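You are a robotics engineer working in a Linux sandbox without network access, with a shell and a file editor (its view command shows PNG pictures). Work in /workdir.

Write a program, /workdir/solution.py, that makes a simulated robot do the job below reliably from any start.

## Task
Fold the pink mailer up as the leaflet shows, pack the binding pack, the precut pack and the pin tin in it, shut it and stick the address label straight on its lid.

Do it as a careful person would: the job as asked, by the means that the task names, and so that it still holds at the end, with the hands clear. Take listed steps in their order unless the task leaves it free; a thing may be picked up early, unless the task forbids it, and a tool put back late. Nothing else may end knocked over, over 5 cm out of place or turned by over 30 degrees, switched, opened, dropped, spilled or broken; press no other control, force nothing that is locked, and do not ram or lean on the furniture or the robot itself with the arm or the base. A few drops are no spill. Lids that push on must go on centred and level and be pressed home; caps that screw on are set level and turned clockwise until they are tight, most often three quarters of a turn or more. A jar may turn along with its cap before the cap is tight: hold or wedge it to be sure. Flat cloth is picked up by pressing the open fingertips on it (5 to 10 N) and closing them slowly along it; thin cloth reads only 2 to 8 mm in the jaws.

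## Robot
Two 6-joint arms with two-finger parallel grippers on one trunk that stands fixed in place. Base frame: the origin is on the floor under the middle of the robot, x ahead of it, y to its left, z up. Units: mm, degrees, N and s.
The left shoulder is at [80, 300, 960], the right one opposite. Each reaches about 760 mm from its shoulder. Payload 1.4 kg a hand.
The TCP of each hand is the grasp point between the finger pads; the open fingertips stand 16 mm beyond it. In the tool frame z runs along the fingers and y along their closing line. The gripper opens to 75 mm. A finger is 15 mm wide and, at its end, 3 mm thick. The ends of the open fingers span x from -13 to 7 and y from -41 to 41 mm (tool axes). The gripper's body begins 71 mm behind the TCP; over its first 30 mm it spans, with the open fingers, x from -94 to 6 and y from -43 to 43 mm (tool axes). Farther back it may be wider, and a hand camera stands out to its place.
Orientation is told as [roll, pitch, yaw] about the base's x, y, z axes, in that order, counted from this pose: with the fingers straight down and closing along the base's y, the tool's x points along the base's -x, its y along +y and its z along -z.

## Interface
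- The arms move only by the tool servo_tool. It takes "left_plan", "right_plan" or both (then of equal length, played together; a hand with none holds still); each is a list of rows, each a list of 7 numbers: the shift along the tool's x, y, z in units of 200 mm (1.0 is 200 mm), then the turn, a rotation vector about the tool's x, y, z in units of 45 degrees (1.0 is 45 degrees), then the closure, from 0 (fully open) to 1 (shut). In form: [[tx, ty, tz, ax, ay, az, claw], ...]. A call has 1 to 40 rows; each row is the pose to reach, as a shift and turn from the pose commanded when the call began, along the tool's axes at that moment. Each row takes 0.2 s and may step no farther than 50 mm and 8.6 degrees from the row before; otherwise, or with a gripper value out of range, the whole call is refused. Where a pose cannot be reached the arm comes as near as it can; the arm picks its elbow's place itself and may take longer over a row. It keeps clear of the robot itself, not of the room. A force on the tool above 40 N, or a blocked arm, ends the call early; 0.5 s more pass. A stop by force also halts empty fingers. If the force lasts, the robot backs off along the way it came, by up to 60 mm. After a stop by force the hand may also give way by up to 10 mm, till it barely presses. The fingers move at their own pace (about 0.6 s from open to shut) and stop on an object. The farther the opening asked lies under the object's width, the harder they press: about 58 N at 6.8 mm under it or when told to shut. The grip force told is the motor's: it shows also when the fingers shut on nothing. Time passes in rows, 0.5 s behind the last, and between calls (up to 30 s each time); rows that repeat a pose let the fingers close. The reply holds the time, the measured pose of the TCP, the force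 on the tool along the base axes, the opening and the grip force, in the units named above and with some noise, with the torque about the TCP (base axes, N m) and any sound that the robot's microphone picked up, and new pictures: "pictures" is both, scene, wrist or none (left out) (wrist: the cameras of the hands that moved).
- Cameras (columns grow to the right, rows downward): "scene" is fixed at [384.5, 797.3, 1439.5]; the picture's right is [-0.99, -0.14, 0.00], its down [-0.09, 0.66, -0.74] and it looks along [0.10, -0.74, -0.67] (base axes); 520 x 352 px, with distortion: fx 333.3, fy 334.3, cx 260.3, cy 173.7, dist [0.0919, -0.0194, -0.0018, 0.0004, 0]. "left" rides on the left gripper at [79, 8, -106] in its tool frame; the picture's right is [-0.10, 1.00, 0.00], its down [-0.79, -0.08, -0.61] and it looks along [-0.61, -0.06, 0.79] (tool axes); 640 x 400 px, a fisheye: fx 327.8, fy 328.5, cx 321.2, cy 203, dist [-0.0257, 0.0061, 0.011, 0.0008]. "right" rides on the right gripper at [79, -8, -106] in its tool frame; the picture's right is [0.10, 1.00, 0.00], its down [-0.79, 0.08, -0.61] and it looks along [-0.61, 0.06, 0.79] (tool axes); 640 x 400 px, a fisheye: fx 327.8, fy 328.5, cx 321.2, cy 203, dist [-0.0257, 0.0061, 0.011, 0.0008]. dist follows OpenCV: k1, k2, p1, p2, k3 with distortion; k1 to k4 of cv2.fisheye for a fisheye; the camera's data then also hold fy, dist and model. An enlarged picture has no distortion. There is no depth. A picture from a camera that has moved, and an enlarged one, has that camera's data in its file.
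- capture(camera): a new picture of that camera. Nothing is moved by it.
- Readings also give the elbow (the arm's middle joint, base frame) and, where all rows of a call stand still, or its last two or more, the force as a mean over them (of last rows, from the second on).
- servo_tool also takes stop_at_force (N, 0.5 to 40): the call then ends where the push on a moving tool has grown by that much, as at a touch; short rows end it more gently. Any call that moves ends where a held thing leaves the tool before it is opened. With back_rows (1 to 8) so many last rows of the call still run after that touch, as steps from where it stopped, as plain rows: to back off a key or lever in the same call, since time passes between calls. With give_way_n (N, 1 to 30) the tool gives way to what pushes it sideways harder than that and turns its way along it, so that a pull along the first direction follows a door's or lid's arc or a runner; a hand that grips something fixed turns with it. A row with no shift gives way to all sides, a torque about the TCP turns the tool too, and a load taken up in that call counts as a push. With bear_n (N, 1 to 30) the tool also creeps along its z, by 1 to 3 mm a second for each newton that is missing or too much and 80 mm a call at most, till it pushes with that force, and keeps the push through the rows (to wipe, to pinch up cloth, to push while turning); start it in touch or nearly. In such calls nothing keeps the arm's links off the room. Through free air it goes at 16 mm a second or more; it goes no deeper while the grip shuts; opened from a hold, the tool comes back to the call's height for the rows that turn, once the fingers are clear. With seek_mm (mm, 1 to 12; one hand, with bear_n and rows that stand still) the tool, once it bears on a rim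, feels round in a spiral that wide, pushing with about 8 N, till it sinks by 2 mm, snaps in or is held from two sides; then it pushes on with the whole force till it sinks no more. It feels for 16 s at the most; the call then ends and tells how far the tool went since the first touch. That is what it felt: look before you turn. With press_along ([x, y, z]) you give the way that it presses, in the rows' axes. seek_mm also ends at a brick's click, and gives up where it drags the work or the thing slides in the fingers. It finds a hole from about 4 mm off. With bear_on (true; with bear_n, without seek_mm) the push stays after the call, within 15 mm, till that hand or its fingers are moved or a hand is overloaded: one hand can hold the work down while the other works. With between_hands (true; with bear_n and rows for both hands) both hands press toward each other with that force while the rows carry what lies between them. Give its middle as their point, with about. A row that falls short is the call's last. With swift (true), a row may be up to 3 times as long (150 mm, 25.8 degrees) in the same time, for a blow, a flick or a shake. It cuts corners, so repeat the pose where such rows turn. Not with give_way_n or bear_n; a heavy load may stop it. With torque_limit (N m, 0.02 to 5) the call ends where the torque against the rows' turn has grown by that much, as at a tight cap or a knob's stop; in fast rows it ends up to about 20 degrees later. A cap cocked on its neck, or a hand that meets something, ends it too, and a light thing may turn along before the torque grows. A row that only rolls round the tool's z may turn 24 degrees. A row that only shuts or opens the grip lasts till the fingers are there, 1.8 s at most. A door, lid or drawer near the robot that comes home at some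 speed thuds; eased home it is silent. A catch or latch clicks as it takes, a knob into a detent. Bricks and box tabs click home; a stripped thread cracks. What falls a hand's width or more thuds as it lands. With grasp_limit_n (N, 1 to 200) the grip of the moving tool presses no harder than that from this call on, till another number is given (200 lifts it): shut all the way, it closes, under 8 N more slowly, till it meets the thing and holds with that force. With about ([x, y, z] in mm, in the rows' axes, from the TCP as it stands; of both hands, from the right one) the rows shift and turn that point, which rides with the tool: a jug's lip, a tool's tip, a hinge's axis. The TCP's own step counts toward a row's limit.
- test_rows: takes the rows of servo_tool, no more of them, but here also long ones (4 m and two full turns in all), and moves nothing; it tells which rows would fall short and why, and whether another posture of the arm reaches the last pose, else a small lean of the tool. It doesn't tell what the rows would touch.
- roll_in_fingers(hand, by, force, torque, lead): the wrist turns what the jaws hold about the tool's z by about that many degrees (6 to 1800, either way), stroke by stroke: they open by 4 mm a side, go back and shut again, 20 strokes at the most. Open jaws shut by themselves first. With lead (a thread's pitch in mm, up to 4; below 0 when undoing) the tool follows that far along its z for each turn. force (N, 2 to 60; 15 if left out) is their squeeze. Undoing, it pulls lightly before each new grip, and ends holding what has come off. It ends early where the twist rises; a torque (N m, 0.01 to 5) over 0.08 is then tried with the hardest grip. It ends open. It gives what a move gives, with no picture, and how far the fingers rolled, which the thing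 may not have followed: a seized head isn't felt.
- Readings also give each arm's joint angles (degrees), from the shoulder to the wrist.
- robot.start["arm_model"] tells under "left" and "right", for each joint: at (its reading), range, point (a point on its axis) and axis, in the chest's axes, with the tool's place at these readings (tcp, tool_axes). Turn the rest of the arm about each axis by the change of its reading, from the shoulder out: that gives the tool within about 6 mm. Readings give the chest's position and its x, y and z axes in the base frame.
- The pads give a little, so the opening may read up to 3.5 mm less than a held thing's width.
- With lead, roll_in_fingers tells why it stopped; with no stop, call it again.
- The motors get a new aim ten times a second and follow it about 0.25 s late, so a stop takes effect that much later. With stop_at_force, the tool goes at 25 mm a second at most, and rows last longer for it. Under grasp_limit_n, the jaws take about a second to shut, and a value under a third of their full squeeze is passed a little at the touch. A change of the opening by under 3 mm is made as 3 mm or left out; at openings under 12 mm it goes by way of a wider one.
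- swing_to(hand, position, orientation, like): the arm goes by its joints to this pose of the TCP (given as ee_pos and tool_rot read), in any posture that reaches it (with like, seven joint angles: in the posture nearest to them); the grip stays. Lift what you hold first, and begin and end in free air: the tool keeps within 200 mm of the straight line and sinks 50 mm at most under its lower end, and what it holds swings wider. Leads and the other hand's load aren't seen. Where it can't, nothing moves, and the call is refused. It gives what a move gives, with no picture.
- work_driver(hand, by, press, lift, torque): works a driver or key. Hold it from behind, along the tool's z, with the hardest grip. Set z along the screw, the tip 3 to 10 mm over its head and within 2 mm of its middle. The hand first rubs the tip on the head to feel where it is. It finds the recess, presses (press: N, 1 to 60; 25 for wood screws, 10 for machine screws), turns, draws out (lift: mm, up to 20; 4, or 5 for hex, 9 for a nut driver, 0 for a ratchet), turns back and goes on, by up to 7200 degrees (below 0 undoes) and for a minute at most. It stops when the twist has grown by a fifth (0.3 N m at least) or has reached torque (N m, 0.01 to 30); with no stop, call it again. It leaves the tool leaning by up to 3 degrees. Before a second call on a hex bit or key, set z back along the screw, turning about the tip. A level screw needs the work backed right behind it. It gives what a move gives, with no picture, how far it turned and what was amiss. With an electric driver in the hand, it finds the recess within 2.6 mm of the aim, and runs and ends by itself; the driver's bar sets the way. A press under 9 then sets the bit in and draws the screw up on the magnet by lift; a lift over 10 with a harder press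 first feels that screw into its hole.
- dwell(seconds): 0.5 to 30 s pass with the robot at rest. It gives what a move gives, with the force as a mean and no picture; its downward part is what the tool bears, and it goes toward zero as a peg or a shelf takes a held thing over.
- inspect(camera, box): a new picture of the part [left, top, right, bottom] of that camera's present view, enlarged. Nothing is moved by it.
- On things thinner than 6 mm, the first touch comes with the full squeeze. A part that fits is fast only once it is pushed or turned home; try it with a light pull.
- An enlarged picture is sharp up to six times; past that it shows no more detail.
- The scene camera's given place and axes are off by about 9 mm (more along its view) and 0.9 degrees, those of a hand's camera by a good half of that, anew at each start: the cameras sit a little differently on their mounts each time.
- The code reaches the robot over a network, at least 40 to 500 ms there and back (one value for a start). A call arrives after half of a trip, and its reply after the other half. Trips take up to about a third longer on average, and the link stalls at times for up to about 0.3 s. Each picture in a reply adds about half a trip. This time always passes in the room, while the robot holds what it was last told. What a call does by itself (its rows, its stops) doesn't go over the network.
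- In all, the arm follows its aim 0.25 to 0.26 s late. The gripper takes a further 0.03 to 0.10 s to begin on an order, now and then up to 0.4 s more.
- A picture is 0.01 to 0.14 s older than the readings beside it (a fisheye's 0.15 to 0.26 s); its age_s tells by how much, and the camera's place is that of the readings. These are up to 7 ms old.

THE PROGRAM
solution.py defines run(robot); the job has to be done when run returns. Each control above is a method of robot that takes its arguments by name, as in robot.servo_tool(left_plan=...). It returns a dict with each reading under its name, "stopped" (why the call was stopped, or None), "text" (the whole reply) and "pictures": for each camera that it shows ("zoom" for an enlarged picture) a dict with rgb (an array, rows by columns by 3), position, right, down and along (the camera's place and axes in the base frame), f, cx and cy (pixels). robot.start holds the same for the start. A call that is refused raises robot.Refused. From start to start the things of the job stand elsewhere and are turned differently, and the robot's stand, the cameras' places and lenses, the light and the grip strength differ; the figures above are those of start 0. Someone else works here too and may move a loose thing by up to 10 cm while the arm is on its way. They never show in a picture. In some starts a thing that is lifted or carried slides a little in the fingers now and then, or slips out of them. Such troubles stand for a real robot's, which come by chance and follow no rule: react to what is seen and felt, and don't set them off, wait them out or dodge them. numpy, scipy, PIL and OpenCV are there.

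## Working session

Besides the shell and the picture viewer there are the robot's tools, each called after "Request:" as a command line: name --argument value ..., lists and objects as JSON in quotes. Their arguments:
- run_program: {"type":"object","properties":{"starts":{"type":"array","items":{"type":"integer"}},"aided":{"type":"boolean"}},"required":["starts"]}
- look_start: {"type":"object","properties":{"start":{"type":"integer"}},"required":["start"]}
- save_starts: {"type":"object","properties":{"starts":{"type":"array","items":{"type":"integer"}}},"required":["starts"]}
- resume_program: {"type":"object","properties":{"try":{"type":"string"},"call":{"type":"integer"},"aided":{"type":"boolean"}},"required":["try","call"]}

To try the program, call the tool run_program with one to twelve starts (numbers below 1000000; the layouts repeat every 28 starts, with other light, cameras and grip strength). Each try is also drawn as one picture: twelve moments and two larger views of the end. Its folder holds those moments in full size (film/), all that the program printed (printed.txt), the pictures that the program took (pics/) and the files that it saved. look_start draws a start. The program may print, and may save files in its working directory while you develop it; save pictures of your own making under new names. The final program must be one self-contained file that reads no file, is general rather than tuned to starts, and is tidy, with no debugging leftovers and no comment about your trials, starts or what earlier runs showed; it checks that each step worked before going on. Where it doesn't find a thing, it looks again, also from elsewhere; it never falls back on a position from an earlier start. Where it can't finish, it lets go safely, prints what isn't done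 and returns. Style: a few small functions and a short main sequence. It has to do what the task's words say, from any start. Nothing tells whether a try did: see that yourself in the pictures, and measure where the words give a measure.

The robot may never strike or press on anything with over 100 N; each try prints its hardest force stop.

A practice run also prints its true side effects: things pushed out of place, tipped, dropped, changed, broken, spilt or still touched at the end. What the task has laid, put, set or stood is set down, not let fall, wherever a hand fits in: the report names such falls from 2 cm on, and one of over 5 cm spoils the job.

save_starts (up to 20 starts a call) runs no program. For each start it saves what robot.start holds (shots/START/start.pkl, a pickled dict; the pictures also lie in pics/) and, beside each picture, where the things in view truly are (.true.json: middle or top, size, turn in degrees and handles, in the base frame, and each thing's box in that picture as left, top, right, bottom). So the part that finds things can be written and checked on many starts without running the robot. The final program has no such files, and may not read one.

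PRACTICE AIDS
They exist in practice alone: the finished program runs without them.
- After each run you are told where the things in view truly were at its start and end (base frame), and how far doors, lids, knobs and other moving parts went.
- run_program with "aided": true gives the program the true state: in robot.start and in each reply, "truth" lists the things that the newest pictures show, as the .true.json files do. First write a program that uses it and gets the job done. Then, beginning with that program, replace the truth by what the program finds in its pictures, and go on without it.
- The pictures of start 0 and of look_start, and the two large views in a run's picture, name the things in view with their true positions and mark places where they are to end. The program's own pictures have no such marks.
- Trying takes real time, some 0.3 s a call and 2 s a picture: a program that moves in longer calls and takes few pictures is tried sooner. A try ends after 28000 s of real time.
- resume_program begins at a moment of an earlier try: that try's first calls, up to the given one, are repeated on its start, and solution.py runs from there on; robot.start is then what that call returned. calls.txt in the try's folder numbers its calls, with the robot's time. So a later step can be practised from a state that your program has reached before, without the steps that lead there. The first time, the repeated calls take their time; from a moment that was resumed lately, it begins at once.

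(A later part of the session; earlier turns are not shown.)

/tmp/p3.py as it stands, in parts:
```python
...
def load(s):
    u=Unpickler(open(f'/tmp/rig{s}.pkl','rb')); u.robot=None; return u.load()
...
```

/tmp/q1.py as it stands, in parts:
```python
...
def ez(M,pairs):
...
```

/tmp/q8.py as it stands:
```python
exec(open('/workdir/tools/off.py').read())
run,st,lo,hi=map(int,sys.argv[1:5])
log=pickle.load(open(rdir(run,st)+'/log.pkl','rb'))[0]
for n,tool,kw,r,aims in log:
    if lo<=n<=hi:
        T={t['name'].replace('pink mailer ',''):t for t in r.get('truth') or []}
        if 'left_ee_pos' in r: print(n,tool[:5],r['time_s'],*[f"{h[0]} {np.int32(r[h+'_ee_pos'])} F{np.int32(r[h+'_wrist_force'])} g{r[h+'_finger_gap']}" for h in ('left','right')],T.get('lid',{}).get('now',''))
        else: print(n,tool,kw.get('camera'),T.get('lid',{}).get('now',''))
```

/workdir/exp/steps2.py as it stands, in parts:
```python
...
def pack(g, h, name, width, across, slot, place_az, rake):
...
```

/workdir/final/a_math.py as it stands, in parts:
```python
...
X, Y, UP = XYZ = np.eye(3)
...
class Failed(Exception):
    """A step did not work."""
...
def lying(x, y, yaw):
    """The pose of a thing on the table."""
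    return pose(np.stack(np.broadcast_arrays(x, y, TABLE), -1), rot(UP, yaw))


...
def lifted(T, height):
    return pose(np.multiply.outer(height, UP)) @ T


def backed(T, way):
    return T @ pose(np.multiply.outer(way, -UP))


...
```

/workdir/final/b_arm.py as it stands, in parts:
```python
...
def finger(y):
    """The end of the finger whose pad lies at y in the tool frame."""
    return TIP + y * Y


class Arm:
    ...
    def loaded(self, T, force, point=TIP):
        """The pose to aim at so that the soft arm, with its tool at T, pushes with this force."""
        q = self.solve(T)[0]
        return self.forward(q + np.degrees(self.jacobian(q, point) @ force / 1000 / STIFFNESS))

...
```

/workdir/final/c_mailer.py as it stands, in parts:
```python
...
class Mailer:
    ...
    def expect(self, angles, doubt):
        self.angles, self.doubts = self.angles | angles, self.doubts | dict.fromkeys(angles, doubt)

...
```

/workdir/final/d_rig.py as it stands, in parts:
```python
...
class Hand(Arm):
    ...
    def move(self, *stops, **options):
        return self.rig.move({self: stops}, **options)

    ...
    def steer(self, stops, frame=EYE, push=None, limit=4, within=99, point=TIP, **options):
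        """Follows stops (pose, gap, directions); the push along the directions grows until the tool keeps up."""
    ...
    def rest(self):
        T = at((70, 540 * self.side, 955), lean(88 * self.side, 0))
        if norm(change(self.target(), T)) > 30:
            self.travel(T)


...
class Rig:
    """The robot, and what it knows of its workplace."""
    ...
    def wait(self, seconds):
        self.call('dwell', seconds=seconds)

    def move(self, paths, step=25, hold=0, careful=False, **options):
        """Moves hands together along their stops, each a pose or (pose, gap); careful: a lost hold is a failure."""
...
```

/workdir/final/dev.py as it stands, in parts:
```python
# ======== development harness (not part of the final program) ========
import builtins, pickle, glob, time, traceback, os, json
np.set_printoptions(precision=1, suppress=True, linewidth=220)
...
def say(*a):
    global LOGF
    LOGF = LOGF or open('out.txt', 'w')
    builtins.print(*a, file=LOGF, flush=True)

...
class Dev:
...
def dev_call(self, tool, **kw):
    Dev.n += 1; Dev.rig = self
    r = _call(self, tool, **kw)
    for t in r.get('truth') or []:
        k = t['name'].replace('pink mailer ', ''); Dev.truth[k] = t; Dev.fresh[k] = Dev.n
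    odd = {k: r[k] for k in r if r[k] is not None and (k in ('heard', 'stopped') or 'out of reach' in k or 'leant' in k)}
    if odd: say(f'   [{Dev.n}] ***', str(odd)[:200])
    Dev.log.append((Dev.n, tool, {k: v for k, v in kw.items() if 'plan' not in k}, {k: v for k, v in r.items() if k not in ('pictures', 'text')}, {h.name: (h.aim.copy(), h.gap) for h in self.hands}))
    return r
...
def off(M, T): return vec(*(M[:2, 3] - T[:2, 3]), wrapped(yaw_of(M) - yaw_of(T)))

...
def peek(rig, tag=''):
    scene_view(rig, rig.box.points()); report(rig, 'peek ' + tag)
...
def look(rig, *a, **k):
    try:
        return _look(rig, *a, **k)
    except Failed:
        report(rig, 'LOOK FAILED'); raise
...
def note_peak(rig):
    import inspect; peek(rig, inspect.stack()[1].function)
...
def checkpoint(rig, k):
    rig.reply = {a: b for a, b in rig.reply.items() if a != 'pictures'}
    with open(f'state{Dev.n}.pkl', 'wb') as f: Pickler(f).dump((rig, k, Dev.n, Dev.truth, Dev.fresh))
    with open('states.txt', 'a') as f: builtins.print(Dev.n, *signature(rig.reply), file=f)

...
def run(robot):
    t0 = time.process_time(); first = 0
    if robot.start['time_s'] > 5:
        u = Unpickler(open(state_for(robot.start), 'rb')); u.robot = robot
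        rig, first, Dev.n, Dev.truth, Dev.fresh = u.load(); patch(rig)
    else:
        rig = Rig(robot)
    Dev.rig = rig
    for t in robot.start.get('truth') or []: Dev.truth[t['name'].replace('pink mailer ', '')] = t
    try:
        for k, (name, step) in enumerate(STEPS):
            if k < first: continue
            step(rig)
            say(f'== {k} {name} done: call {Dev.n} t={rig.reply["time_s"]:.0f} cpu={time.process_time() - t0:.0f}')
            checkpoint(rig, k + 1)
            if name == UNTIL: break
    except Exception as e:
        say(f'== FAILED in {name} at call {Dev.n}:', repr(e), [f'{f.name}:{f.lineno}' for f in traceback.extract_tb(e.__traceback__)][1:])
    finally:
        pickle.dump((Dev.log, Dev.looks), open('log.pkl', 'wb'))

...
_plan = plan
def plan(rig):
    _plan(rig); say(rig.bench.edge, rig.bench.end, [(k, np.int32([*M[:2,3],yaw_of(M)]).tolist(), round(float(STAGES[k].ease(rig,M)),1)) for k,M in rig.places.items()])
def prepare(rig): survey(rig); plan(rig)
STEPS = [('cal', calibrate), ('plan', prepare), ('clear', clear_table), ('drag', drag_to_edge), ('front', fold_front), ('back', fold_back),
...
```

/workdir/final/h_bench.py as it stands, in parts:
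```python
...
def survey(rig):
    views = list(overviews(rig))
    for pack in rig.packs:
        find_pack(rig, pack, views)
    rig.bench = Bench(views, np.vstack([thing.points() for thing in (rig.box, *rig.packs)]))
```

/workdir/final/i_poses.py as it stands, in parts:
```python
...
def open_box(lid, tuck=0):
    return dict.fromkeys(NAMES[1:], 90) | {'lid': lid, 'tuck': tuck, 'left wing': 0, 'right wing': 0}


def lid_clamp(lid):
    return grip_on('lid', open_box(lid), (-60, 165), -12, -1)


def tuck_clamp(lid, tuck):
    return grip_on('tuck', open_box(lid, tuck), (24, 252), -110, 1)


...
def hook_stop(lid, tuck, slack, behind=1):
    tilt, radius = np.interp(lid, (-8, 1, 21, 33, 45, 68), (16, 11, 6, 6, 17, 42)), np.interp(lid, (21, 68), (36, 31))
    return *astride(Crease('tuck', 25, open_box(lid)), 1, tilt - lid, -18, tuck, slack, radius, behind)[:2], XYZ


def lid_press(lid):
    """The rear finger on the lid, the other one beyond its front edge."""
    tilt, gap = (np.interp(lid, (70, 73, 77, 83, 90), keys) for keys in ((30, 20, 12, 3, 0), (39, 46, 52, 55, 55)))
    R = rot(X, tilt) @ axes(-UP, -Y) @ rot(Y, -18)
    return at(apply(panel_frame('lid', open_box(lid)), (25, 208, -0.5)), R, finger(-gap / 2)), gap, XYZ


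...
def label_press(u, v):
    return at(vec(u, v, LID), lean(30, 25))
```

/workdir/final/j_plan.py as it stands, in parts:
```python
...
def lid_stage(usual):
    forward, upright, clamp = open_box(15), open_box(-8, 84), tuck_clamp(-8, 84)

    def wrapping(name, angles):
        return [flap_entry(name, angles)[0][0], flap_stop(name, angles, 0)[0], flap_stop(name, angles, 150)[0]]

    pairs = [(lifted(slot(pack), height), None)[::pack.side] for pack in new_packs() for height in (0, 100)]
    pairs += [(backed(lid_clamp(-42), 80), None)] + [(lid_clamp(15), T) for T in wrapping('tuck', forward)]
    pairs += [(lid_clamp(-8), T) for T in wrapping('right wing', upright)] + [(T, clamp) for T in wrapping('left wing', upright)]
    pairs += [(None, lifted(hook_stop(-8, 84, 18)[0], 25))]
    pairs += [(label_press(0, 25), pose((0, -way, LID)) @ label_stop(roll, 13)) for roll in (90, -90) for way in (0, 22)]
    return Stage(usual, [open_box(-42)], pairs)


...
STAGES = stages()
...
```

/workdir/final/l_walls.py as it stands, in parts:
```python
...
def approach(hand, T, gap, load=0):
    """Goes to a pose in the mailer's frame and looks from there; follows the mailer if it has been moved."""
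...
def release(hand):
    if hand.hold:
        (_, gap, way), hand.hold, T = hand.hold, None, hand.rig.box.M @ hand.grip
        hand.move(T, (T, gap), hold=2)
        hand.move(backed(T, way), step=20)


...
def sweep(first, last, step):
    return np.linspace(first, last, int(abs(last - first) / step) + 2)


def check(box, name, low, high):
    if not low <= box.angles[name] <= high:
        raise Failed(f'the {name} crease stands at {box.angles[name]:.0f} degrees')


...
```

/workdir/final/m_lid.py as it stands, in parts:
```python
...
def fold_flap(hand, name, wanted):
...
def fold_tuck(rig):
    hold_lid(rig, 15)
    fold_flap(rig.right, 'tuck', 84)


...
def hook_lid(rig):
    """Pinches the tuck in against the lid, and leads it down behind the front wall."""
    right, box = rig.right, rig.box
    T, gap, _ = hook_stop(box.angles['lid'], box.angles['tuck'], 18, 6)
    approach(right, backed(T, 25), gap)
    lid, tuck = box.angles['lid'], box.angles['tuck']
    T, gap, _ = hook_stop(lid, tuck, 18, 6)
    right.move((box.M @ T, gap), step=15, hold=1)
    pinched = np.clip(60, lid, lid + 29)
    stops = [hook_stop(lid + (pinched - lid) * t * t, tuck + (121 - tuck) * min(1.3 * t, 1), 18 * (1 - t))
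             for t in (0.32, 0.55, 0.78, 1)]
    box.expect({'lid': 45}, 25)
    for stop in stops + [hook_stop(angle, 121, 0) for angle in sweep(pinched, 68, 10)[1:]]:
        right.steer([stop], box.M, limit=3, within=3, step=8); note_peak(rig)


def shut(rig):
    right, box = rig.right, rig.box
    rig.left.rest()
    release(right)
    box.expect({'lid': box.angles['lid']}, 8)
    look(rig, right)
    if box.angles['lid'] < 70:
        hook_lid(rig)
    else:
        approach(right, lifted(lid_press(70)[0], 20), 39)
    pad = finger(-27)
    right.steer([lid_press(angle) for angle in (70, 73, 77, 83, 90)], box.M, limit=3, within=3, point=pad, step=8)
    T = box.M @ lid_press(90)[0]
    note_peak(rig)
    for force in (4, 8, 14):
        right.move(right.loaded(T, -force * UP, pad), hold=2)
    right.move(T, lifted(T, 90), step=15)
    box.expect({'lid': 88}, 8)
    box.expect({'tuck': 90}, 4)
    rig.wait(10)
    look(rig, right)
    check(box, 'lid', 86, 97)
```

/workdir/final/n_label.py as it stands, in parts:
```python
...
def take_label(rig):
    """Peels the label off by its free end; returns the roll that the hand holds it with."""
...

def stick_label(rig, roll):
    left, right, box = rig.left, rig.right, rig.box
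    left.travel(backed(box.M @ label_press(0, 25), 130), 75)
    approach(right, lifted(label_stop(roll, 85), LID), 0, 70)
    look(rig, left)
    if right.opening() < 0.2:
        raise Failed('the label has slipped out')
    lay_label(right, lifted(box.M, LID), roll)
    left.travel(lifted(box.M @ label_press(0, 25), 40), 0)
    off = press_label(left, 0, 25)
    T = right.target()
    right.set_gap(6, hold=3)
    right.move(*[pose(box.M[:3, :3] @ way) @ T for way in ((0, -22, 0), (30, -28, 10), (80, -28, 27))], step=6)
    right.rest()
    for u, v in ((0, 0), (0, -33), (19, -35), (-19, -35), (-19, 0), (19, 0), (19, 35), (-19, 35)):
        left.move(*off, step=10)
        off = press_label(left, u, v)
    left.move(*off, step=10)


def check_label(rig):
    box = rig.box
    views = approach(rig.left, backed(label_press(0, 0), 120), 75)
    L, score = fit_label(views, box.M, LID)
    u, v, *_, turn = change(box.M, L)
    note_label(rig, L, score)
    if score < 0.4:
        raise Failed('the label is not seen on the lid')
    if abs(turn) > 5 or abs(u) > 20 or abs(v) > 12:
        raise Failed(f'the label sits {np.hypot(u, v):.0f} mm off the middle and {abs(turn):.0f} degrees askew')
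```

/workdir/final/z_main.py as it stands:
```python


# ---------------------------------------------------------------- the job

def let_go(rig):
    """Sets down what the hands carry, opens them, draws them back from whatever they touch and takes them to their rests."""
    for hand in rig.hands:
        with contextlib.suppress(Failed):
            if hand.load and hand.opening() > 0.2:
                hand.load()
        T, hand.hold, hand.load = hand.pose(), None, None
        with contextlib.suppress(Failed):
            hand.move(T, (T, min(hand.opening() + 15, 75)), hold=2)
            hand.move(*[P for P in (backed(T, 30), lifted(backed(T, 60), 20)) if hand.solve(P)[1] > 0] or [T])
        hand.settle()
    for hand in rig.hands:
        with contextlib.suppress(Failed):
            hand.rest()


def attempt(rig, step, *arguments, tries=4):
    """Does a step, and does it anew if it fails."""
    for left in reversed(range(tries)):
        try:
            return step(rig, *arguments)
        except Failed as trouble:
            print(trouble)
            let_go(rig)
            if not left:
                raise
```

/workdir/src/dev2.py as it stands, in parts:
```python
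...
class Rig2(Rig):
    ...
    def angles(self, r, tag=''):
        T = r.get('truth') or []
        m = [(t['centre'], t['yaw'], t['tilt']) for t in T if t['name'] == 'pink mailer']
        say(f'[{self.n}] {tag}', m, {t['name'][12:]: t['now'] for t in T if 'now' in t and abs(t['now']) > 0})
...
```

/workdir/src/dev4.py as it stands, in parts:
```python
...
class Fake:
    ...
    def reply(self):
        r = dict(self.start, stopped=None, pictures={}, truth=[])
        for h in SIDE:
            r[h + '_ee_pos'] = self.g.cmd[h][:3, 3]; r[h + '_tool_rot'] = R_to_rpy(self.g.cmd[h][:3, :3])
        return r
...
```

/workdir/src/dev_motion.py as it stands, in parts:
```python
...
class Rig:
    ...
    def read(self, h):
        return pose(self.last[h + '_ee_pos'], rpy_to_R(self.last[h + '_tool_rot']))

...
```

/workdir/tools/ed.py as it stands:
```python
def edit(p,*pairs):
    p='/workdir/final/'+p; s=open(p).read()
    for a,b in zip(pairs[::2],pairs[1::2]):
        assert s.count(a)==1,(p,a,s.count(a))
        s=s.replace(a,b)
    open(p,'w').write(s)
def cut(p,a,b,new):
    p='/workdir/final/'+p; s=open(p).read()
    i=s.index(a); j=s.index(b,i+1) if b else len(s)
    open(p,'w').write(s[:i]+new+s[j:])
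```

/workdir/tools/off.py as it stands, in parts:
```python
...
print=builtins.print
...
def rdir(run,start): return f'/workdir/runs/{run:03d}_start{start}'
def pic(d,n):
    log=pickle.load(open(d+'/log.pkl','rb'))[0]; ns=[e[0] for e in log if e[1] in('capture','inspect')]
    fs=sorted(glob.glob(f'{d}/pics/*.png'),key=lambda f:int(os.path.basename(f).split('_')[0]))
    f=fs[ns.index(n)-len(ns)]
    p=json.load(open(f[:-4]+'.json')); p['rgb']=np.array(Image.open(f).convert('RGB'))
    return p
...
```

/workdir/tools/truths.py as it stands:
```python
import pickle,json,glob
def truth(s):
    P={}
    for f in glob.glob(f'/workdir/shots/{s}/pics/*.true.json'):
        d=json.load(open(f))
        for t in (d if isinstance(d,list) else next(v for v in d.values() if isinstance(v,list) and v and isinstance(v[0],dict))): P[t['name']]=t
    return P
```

View /workdir/runs/066_start5/film.png

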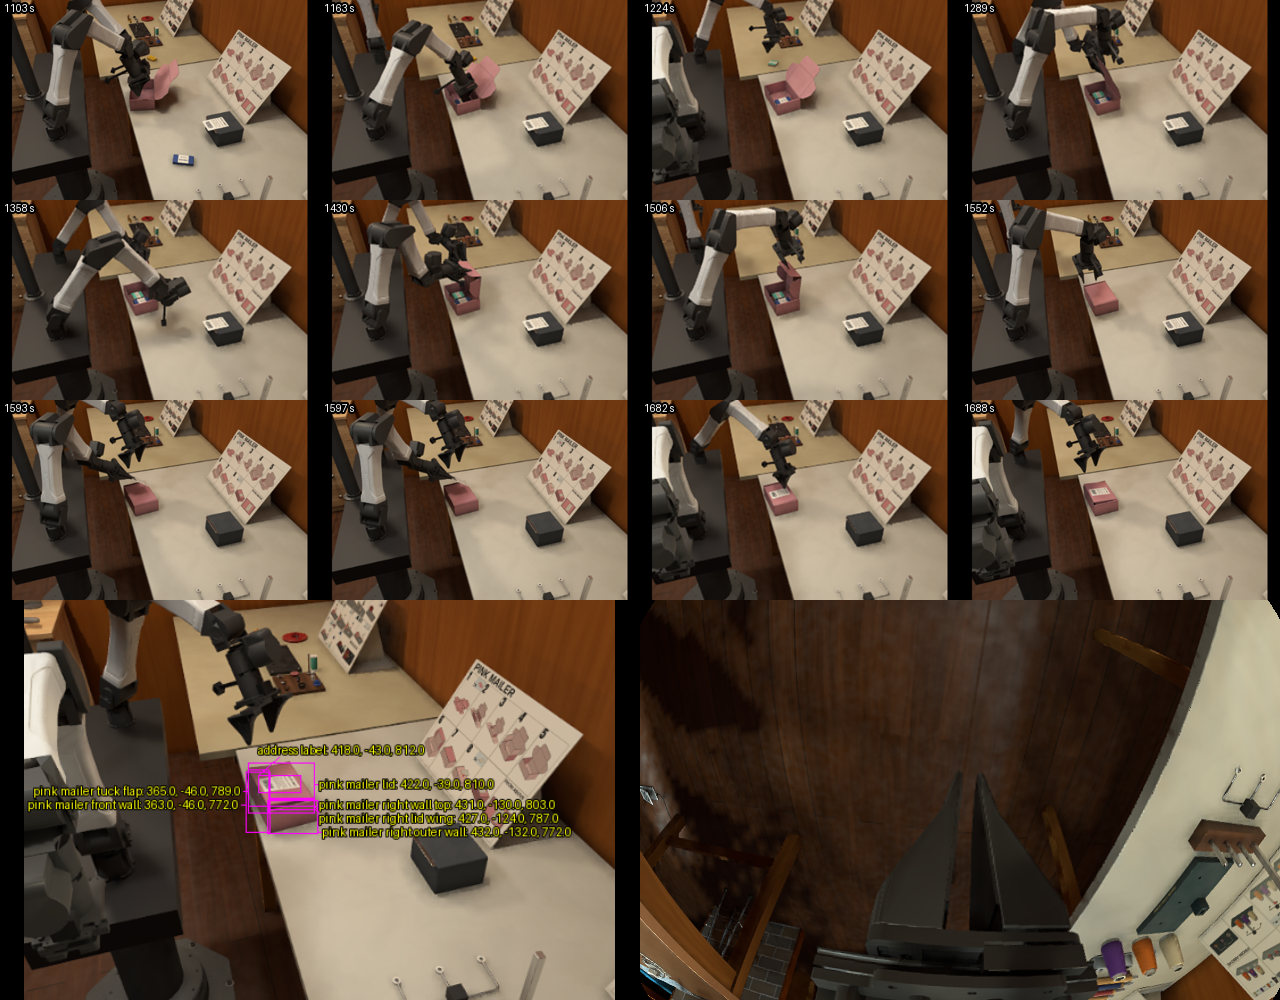

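```bash
cd /workdir && cat > /tmp/q9.py <<'E'
exec(open('/workdir/tools/off.py').read())
run,st,lo,hi=map(int,sys.argv[1:5]); names=sys.argv[5:]
log=pickle.load(open(rdir(run,st)+'/log.pkl','rb'))[0]
last=None
for n,tool,kw,r,aims in log:
    if lo<=n<=hi and 'time_s' in r:
        T={t['name'].replace('pink mailer ',''):t for t in r.get('truth') or []}
        row=[T.get(k,{}).get('now',T.get(k,{}).get('centre','-')) for k in names]
        if row!=last: print(n,tool[:5],r['time_s'],*row, np.int32(r['right_wrist_force']))
        last=row
E
python3 /tmp/q9.py 65 5 866 889 lid 'tuck flap' 'front wall' 'back wall' 'left lid wing' 'right lid wing' 'pink mailer'; python3 /tmp/q9.py 66 5 889 975 lid 'tuck flap' 'front wall' 'back wall' 'left lid wing' 'right lid wing' 'pink mailer' 'address label'; python3 - <<'E'
exec(open('/workdir/tools/off.py').read())
log=pickle.load(open(rdir(66,5)+'/log.pkl','rb'))[0]
print([t for t in log[-1][3]['truth'] if 'lid' in t['name'] and 'wing' not in t['name'] or 'label' in t['name']])
E
```

```text
866 servo 1521.6 63.1 121.1 89.5 91.2 91.2 90.4 [427.0, -38.0, 741.0] [ 0 -1  0]
867 servo 1522.4 64.4 120.4 89.5 91.2 91.2 90.4 [427.0, -38.0, 741.0] [0 0 0]
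869 servo 1524.0 64.7 104.5 89.5 91.2 91.2 90.4 [427.0, -37.0, 741.0] [0 0 0]
870 servo 1524.9 64.8 104.5 89.5 91.2 91.2 90.4 [427.0, -37.0, 741.0] [-2 -2  1]
871 servo 1525.7 64.8 104.5 89.5 91.2 91.2 90.4 [426.0, -38.0, 741.0] [1 0 0]
872 servo 1526.5 65.4 104.4 89.5 91.2 91.2 90.4 [426.0, -38.0, 741.0] [0 1 0]
873 servo 1527.5 66.7 104.1 89.5 91.2 91.2 90.4 [423.0, -39.0, 741.0] [-1 -1  1]
874 servo 1528.3 68.8 103.6 89.5 91.2 91.2 90.4 [423.0, -39.0, 741.0] [0 0 1]
875 servo 1529.3 73.8 101.7 89.5 91.2 91.2 90.4 [423.0, -39.0, 741.0] [0 0 0]
876 servo 1530.3 79.8 98.3 89.5 91.2 91.2 90.4 [423.0, -39.0, 741.0] [-2 -1  1]
877 servo 1531.3 86.6 92.9 89.3 91.2 91.2 90.4 [423.0, -39.0, 741.0] [0 0 2]
879 servo 1532.6 89.4 90.2 89.1 91.2 91.2 90.4 [423.0, -39.0, 741.0] [0 0 1]
880 servo 1533.8 90.8 88.8 89.1 91.2 - 90.4 [422.0, -39.0, 741.0] [0 0 5]
882 servo 1537.8 90.9 88.8 89.2 91.2 - 90.4 [422.0, -39.0, 741.0] [0 0 0]
888 servo 1551.9 90.9 88.8 89.2 91.2 91.2 90.4 [422.0, -39.0, 741.0] [0 0 0]
891 servo 1555.9 - - - 91.2 - 90.4 [422.0, -39.0, 741.0] [668.0, -369.0, 815.0] [0 0 0]
895 servo 1561.5 90.9 - 89.2 - - - - [668.0, -369.0, 815.0] [1 0 0]
904 servo 1572.3 90.9 - 89.2 - - - - [669.0, -370.0, 823.0] [0 0 1]
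905 servo 1575.5 90.9 - 89.2 - - - - [643.0, -368.0, 856.0] [1 0 0]
908 servo 1590.7 90.9 - 89.2 - - - - [422.0, -37.0, 869.0] [-1 -1  1]
911 servo 1592.8 90.9 88.8 89.2 91.2 - 90.4 - [422.0, -37.0, 869.0] [-1  0  0]
917 servo 1596.5 90.9 88.8 89.2 91.2 91.2 90.4 - [422.0, -37.0, 869.0] [ 0 -1  0]
922 servo 1599.9 90.9 88.8 89.2 91.2 91.2 90.4 - [422.0, -40.0, 857.0] [-1 -1  2]
924 servo 1601.7 90.9 88.8 89.2 91.2 91.2 90.4 - [423.0, -40.0, 843.0] [0 0 0]
925 servo 1602.7 90.9 88.8 89.2 91.2 91.2 90.4 - [423.0, -40.0, 840.0] [0 0 0]
928 servo 1605.0 90.8 88.8 89.2 91.2 91.2 90.4 - [424.0, -39.0, 829.0] [0 0 2]
930 servo 1607.0 90.8 88.8 89.2 91.2 91.2 90.4 - [424.0, -41.0, 828.0] [0 0 0]
933 servo 1609.3 90.8 88.8 89.2 91.2 91.2 90.4 - [424.0, -42.0, 826.0] [ 0 -1  1]
936 servo 1611.6 90.8 88.8 89.2 91.2 91.2 90.4 - [423.0, -42.0, 822.0] [0 0 1]
937 servo 1612.6 90.8 88.8 89.2 91.2 91.2 90.4 - [422.0, -41.0, 821.0] [0 0 0]
940 servo 1615.0 90.8 88.8 89.2 91.2 91.2 90.4 - [421.0, -42.0, 818.0] [-1 -1  1]
941 servo 1616.2 90.8 88.9 89.2 91.2 91.2 90.4 - [421.0, -42.0, 818.0] [0 0 0]
943 servo 1617.3 90.6 89.0 89.2 91.2 91.2 90.4 - [421.0, -42.0, 815.0] [0 0 0]
944 servo 1618.3 90.6 89.0 89.2 91.2 91.2 90.4 - [421.0, -42.0, 814.0] [0 0 0]
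947 servo 1622.0 90.5 89.1 89.2 91.2 91.2 90.4 - [420.0, -42.0, 814.0] [0 0 0]
949 servo 1625.8 90.9 88.8 89.2 91.2 91.2 90.4 - [420.0, -42.0, 814.0] [0 1 1]
950 servo 1627.4 90.8 88.8 89.1 91.2 91.2 90.4 - [419.0, -42.0, 812.0] [-1  0  0]
951 servo 1631.8 90.8 88.8 89.2 91.2 91.2 90.4 - [417.0, -43.0, 804.0] [ 1  3 -4]
952 servo 1640.5 90.9 88.8 89.2 91.2 91.2 90.4 - [417.0, -43.0, 803.0] [ 0  2 -2]
954 servo 1643.3 90.9 88.7 89.2 91.2 91.2 90.4 - [417.0, -43.0, 802.0] [ 0 -1  0]
956 servo 1648.3 90.9 88.7 89.3 91.1 91.2 90.4 - [418.0, -43.0, 802.0] [ 1 -1  1]
961 servo 1661.3 91.0 88.7 89.3 91.1 91.2 90.4 - [418.0, -43.0, 802.0] [ 0 -1  0]
962 servo 1663.1 91.0 88.6 89.3 91.1 91.2 90.4 - [418.0, -43.0, 802.0] [ 0 -1  0]
966 servo 1673.5 90.9 88.7 89.3 91.0 91.2 90.4 - [418.0, -43.0, 802.0] [0 0 0]
967 servo 1676.7 91.0 88.6 89.3 91.0 91.2 90.4 - [418.0, -43.0, 802.0] [0 0 0]
968 servo 1678.7 90.9 88.7 89.4 91.0 91.2 90.4 - [418.0, -43.0, 802.0] [0 0 0]
969 servo 1681.8 91.0 88.6 89.3 91.0 91.2 90.4 - [418.0, -43.0, 802.0] [0 0 0]
970 servo 1683.8 81.7 96.8 89.4 91.0 91.2 90.4 - [418.0, -43.0, 812.0] [ 0 -1 -1]
974 servo 1687.8 81.7 96.8 89.4 91.0 91.2 90.4 [421.0, -39.0, 741.0] [418.0, -43.0, 812.0] [0 0 0]
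[{'name': 'address label', 'centre': [418.0, -43.0, 812.0], 'size': [60.0, 90.0, 0.0], 'yaw': -83.0, 'tilt': 7, 'foot_top_z': [806.0, 818.0]}, {'name': 'pink mailer lid', 'centre': [422.0, -39.0, 810.0], 'moves': 'turns', 'axis': [0.11, -0.99, 0.0], 'pivot': [478.0, -33.0, 803.0], 'now': 81.7, 'shut_open': [90.0, 0.0]}]
```

```bash
cd /workdir
cp /tmp/q9.py tools/hist.py; cp /tmp/q8.py tools/hands.py; python3 - <<'E'
import sys; sys.path.insert(0,'tools')
from ed import *
edit('m_lid.py',"fold_flap(rig.right, 'tuck', 84)","fold_flap(rig.right, 'tuck', 70)")
cut('m_lid.py',"    pinched = np.clip",None,'''    pinched = np.clip(60, lid, lid + 29)
    stops = [hook_stop(lid + (pinched - lid) * t * t, tuck + (119 - tuck) * min(1.3 * t, 1), 18 * (1 - t))
             for t in (0.25, 0.45, 0.62, 0.8, 1)]
    box.expect({'lid': 45}, 25)
    right.steer(stops + [hook_stop(angle, 119, 0) for angle in sweep(pinched, 72, 9)[1:]], box.M, limit=3, within=3, step=8)
    note_peak(rig)


def shut(rig):
    right, box = rig.right, rig.box
    rig.left.rest()
    release(right)
    box.expect({'lid': box.angles['lid']}, 8)
    look(rig, right)
    if box.angles['lid'] < 70:
        hook_lid(rig)
    else:
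        approach(right, lifted(lid_press(73)[0], 20), 46)
    pad, T = finger(-27), box.M @ lid_press(90)[0]
    right.steer([lid_press(angle) for angle in (73, 75, 78, 83, 90)], box.M, limit=3, within=3, point=pad, step=8)
    for force in (4, 8, 14):
        right.move(right.loaded(T, -force * UP, pad), hold=2)
    right.move(T, lifted(T, 90), step=15)
    box.expect({'lid': 90}, 8)
    box.expect({'tuck': 90}, 4)
    rig.wait(10)
    look(rig, right)
    check(box, 'lid', 85, 97)
''')
edit('i_poses.py',"(-8, 1, 21, 33, 45, 68), (16, 11, 6, 6, 17, 42)), np.interp(lid, (21, 68), (36, 31))","(-8, 1, 21, 33, 45, 72), (16, 11, 6, 6, 17, 46)), np.interp(lid, (21, 72), (36, 30))",
"(np.interp(lid, (70, 73, 77, 83, 90), keys) for keys in ((30, 20, 12, 3, 0), (39, 46, 52, 55, 55)))","(np.interp(lid, (73, 75, 78, 83, 90), keys) for keys in ((33, 22, 12, 3, 0), (40, 46, 52, 55, 55)))")
edit('m_lid.py',"lifted(lid_press(73)[0], 20), 46)","lifted(lid_press(73)[0], 20), 40)")
edit('j_plan.py',"open_box(-8, 84), tuck_clamp(-8, 84)","open_box(-8, 70), tuck_clamp(-8, 70)","hook_stop(-8, 84, 18)","hook_stop(-8, 70, 18)")
edit('n_label.py',"((0, 0), (0, -33), (19, -35), (-19, -35), (-19, 0), (19, 0), (19, 35), (-19, 35))","((18, 32), (-18, 32), (-18, 0), (0, 0), (18, 0), (18, -32), (-18, -32), (0, -35))",
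"""def stick_label(rig, roll):
    left, right, box = rig.left, rig.right, rig.box
""","""def stick_label(rig):
    left, right, box = rig.left, rig.right, rig.box
    for hand in rig.hands:
        hand.rest()
    roll = take_label(rig)
""",
"""    box = rig.box
    views = approach(rig.left, backed(label_press(0, 0), 120), 75)
""","""    box = rig.box
    box.expect({'lid': 90}, 8)
    views = approach(rig.left, backed(label_press(0, 0), 120), 75)
    if box.angles['lid'] < 86:
        shut(rig)
        rig.right.rest()
        views = approach(rig.left, backed(label_press(0, 0), 120), 75)
""")
edit('j_plan.py',"""def plan(rig):
""","""def plan(rig):
    survey(rig)
""")
cut('z_main.py',"def attempt",None,'''def attempt(rig, step, *arguments, tries=4):
    """Does a step, and does it anew if it fails."""
    for left in reversed(range(tries)):
        try:
            return step(rig, *arguments)
        except (Failed, rig.robot.Refused, ValueError) as trouble:
            print(trouble)
            let_go(rig)
    raise Failed(f'{step.__name__} failed {tries} times')


def job(rig):
    return [('find the mailer', calibrate),
            ('find the packs', plan),
            ('move the packs aside', clear_table),
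            ('raise the front wall', fold_front),
            ('raise the back wall', fold_back),
            ('build the left wall', build_side, 1),
            ('build the right wall', build_side, -1),
            *[(f'pack the {pack.name}', stow, pack) for pack in rig.packs],
            ('fold the tuck', fold_tuck),
            ('fold the right wing', fold_right_wing),
            ('fold the left wing', fold_left_wing),
            ('shut the lid', shut),
            ('stick the label on', stick_label),
            ('check lid and label', check_label)]


def run(robot):
    rig = Rig(robot)
    steps = job(rig)
    with contextlib.suppress(Failed):
        while steps:
            attempt(rig, *steps[0][1:])
            del steps[0]
    let_go(rig)
    print('Not done: ' + ', '.join(step[0] for step in steps) if steps else 'The mailer is packed, shut and labelled.')
''')
edit('z_main.py',"for left in reversed(range(tries)):","for _ in range(tries):")
cut('dev.py',"    try:\n        for k, (name, step)","    except Exception","""    try:
        for k, (name, *step) in enumerate(job(rig)):
            if k < first: continue
            attempt(rig, *step, tries=TRIES)
            say(f'== {k} {name} done: call {Dev.n} t={rig.reply["time_s"]:.0f} cpu={time.process_time() - t0:.0f}')
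            checkpoint(rig, k + 1)
            if k == UNTIL: break
        else: let_go(rig); peek(rig, 'END')
""")
cut('dev.py',"def prepare(rig)",None,"""TRIES = 3
def print(*a):
    e = sys.exc_info()[1]
    say(f'   [{Dev.n}] !!!', *a, [f'{f.name}:{f.lineno}' for f in traceback.extract_tb(e.__traceback__)][1:] if e else '')
_drag_to_edge = drag_to_edge
""")
edit('dev.py',"import builtins, pickle,","import sys, builtins, pickle,")
E
grep -n "^def plan" -A4 final/dev.py; tools/b.sh exp/f0.py; nproc; free -g | head -2; cat > /tmp/q4.py <<'E'
exec(open('/tmp/q1.py').read().split("for P in")[0])
for P in ((425,-40,-77),(441,-40,-81)):
  M=lying(*P); print(ez(M,STAGES['lid'].pairs)); print(ez(M,[(lid_clamp(-8),backed(tuck_clamp(-8,70),55)),(backed(lid_clamp(-8),90),tuck_clamp(-8,70)),(None,hook_stop(72,119,0)[0])]))
E
python3 /tmp/q4.py
```

```text
121:def plan(rig):
122-    _plan(rig); say(rig.bench.edge, rig.bench.end, [(k, np.int32([*M[:2,3],yaw_of(M)]).tolist(), round(float(STAGES[k].ease(rig,M)),1)) for k,M in rig.places.items()])
123-TRIES = 3
124-def print(*a):
125-    e = sys.exc_info()[1]
2
               total        used        free      shared  buff/cache   available
Mem:               3           0           3           0           0           3
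r61/99 | r45/99 | l23/98 | l13/99 | l33/99 | l21/99 | l8/99 | l34/99 r12/99 g203 | l34/99 r19/99 g133 | l34/99 r37/99 g88 | l26/99 r9/93 g233 | l26/99 r12/99 g193 | l26/99 r15/99 g119 | l31/99 r38/99 g183 | l37/99 r38/99 g150 | l38/99 r38/99 g82 | r14/99 | l37/99 r35/40 g20 | l37/99 r32/21 g39 | l37/99 r12/44 g45 | l37/99 r10/38 g57
l26/99 r33/99 g148 | l15/99 r38/99 g171 | r28/95
r54/99 | r42/99 | l17/93 | l7/99 | l25/99 | l15/99 | l7/99 | l28/99 r14/99 g203 | l28/99 r18/99 g133 | l28/99 r36/99 g88 | l21/99 r12/99 g233 | l21/99 r12/99 g193 | l21/99 r17/99 g119 | l27/99 r40/99 g183 | l32/99 r40/99 g150 | l42/99 r40/99 g82 | r9/99 | l30/99 r41/53 g20 | l30/99 r37/35 g39 | l30/99 r9/51 g45 | l30/99 r7/43 g57
l21/99 r36/99 g148 | l13/99 r40/99 g171 | r32/99
```

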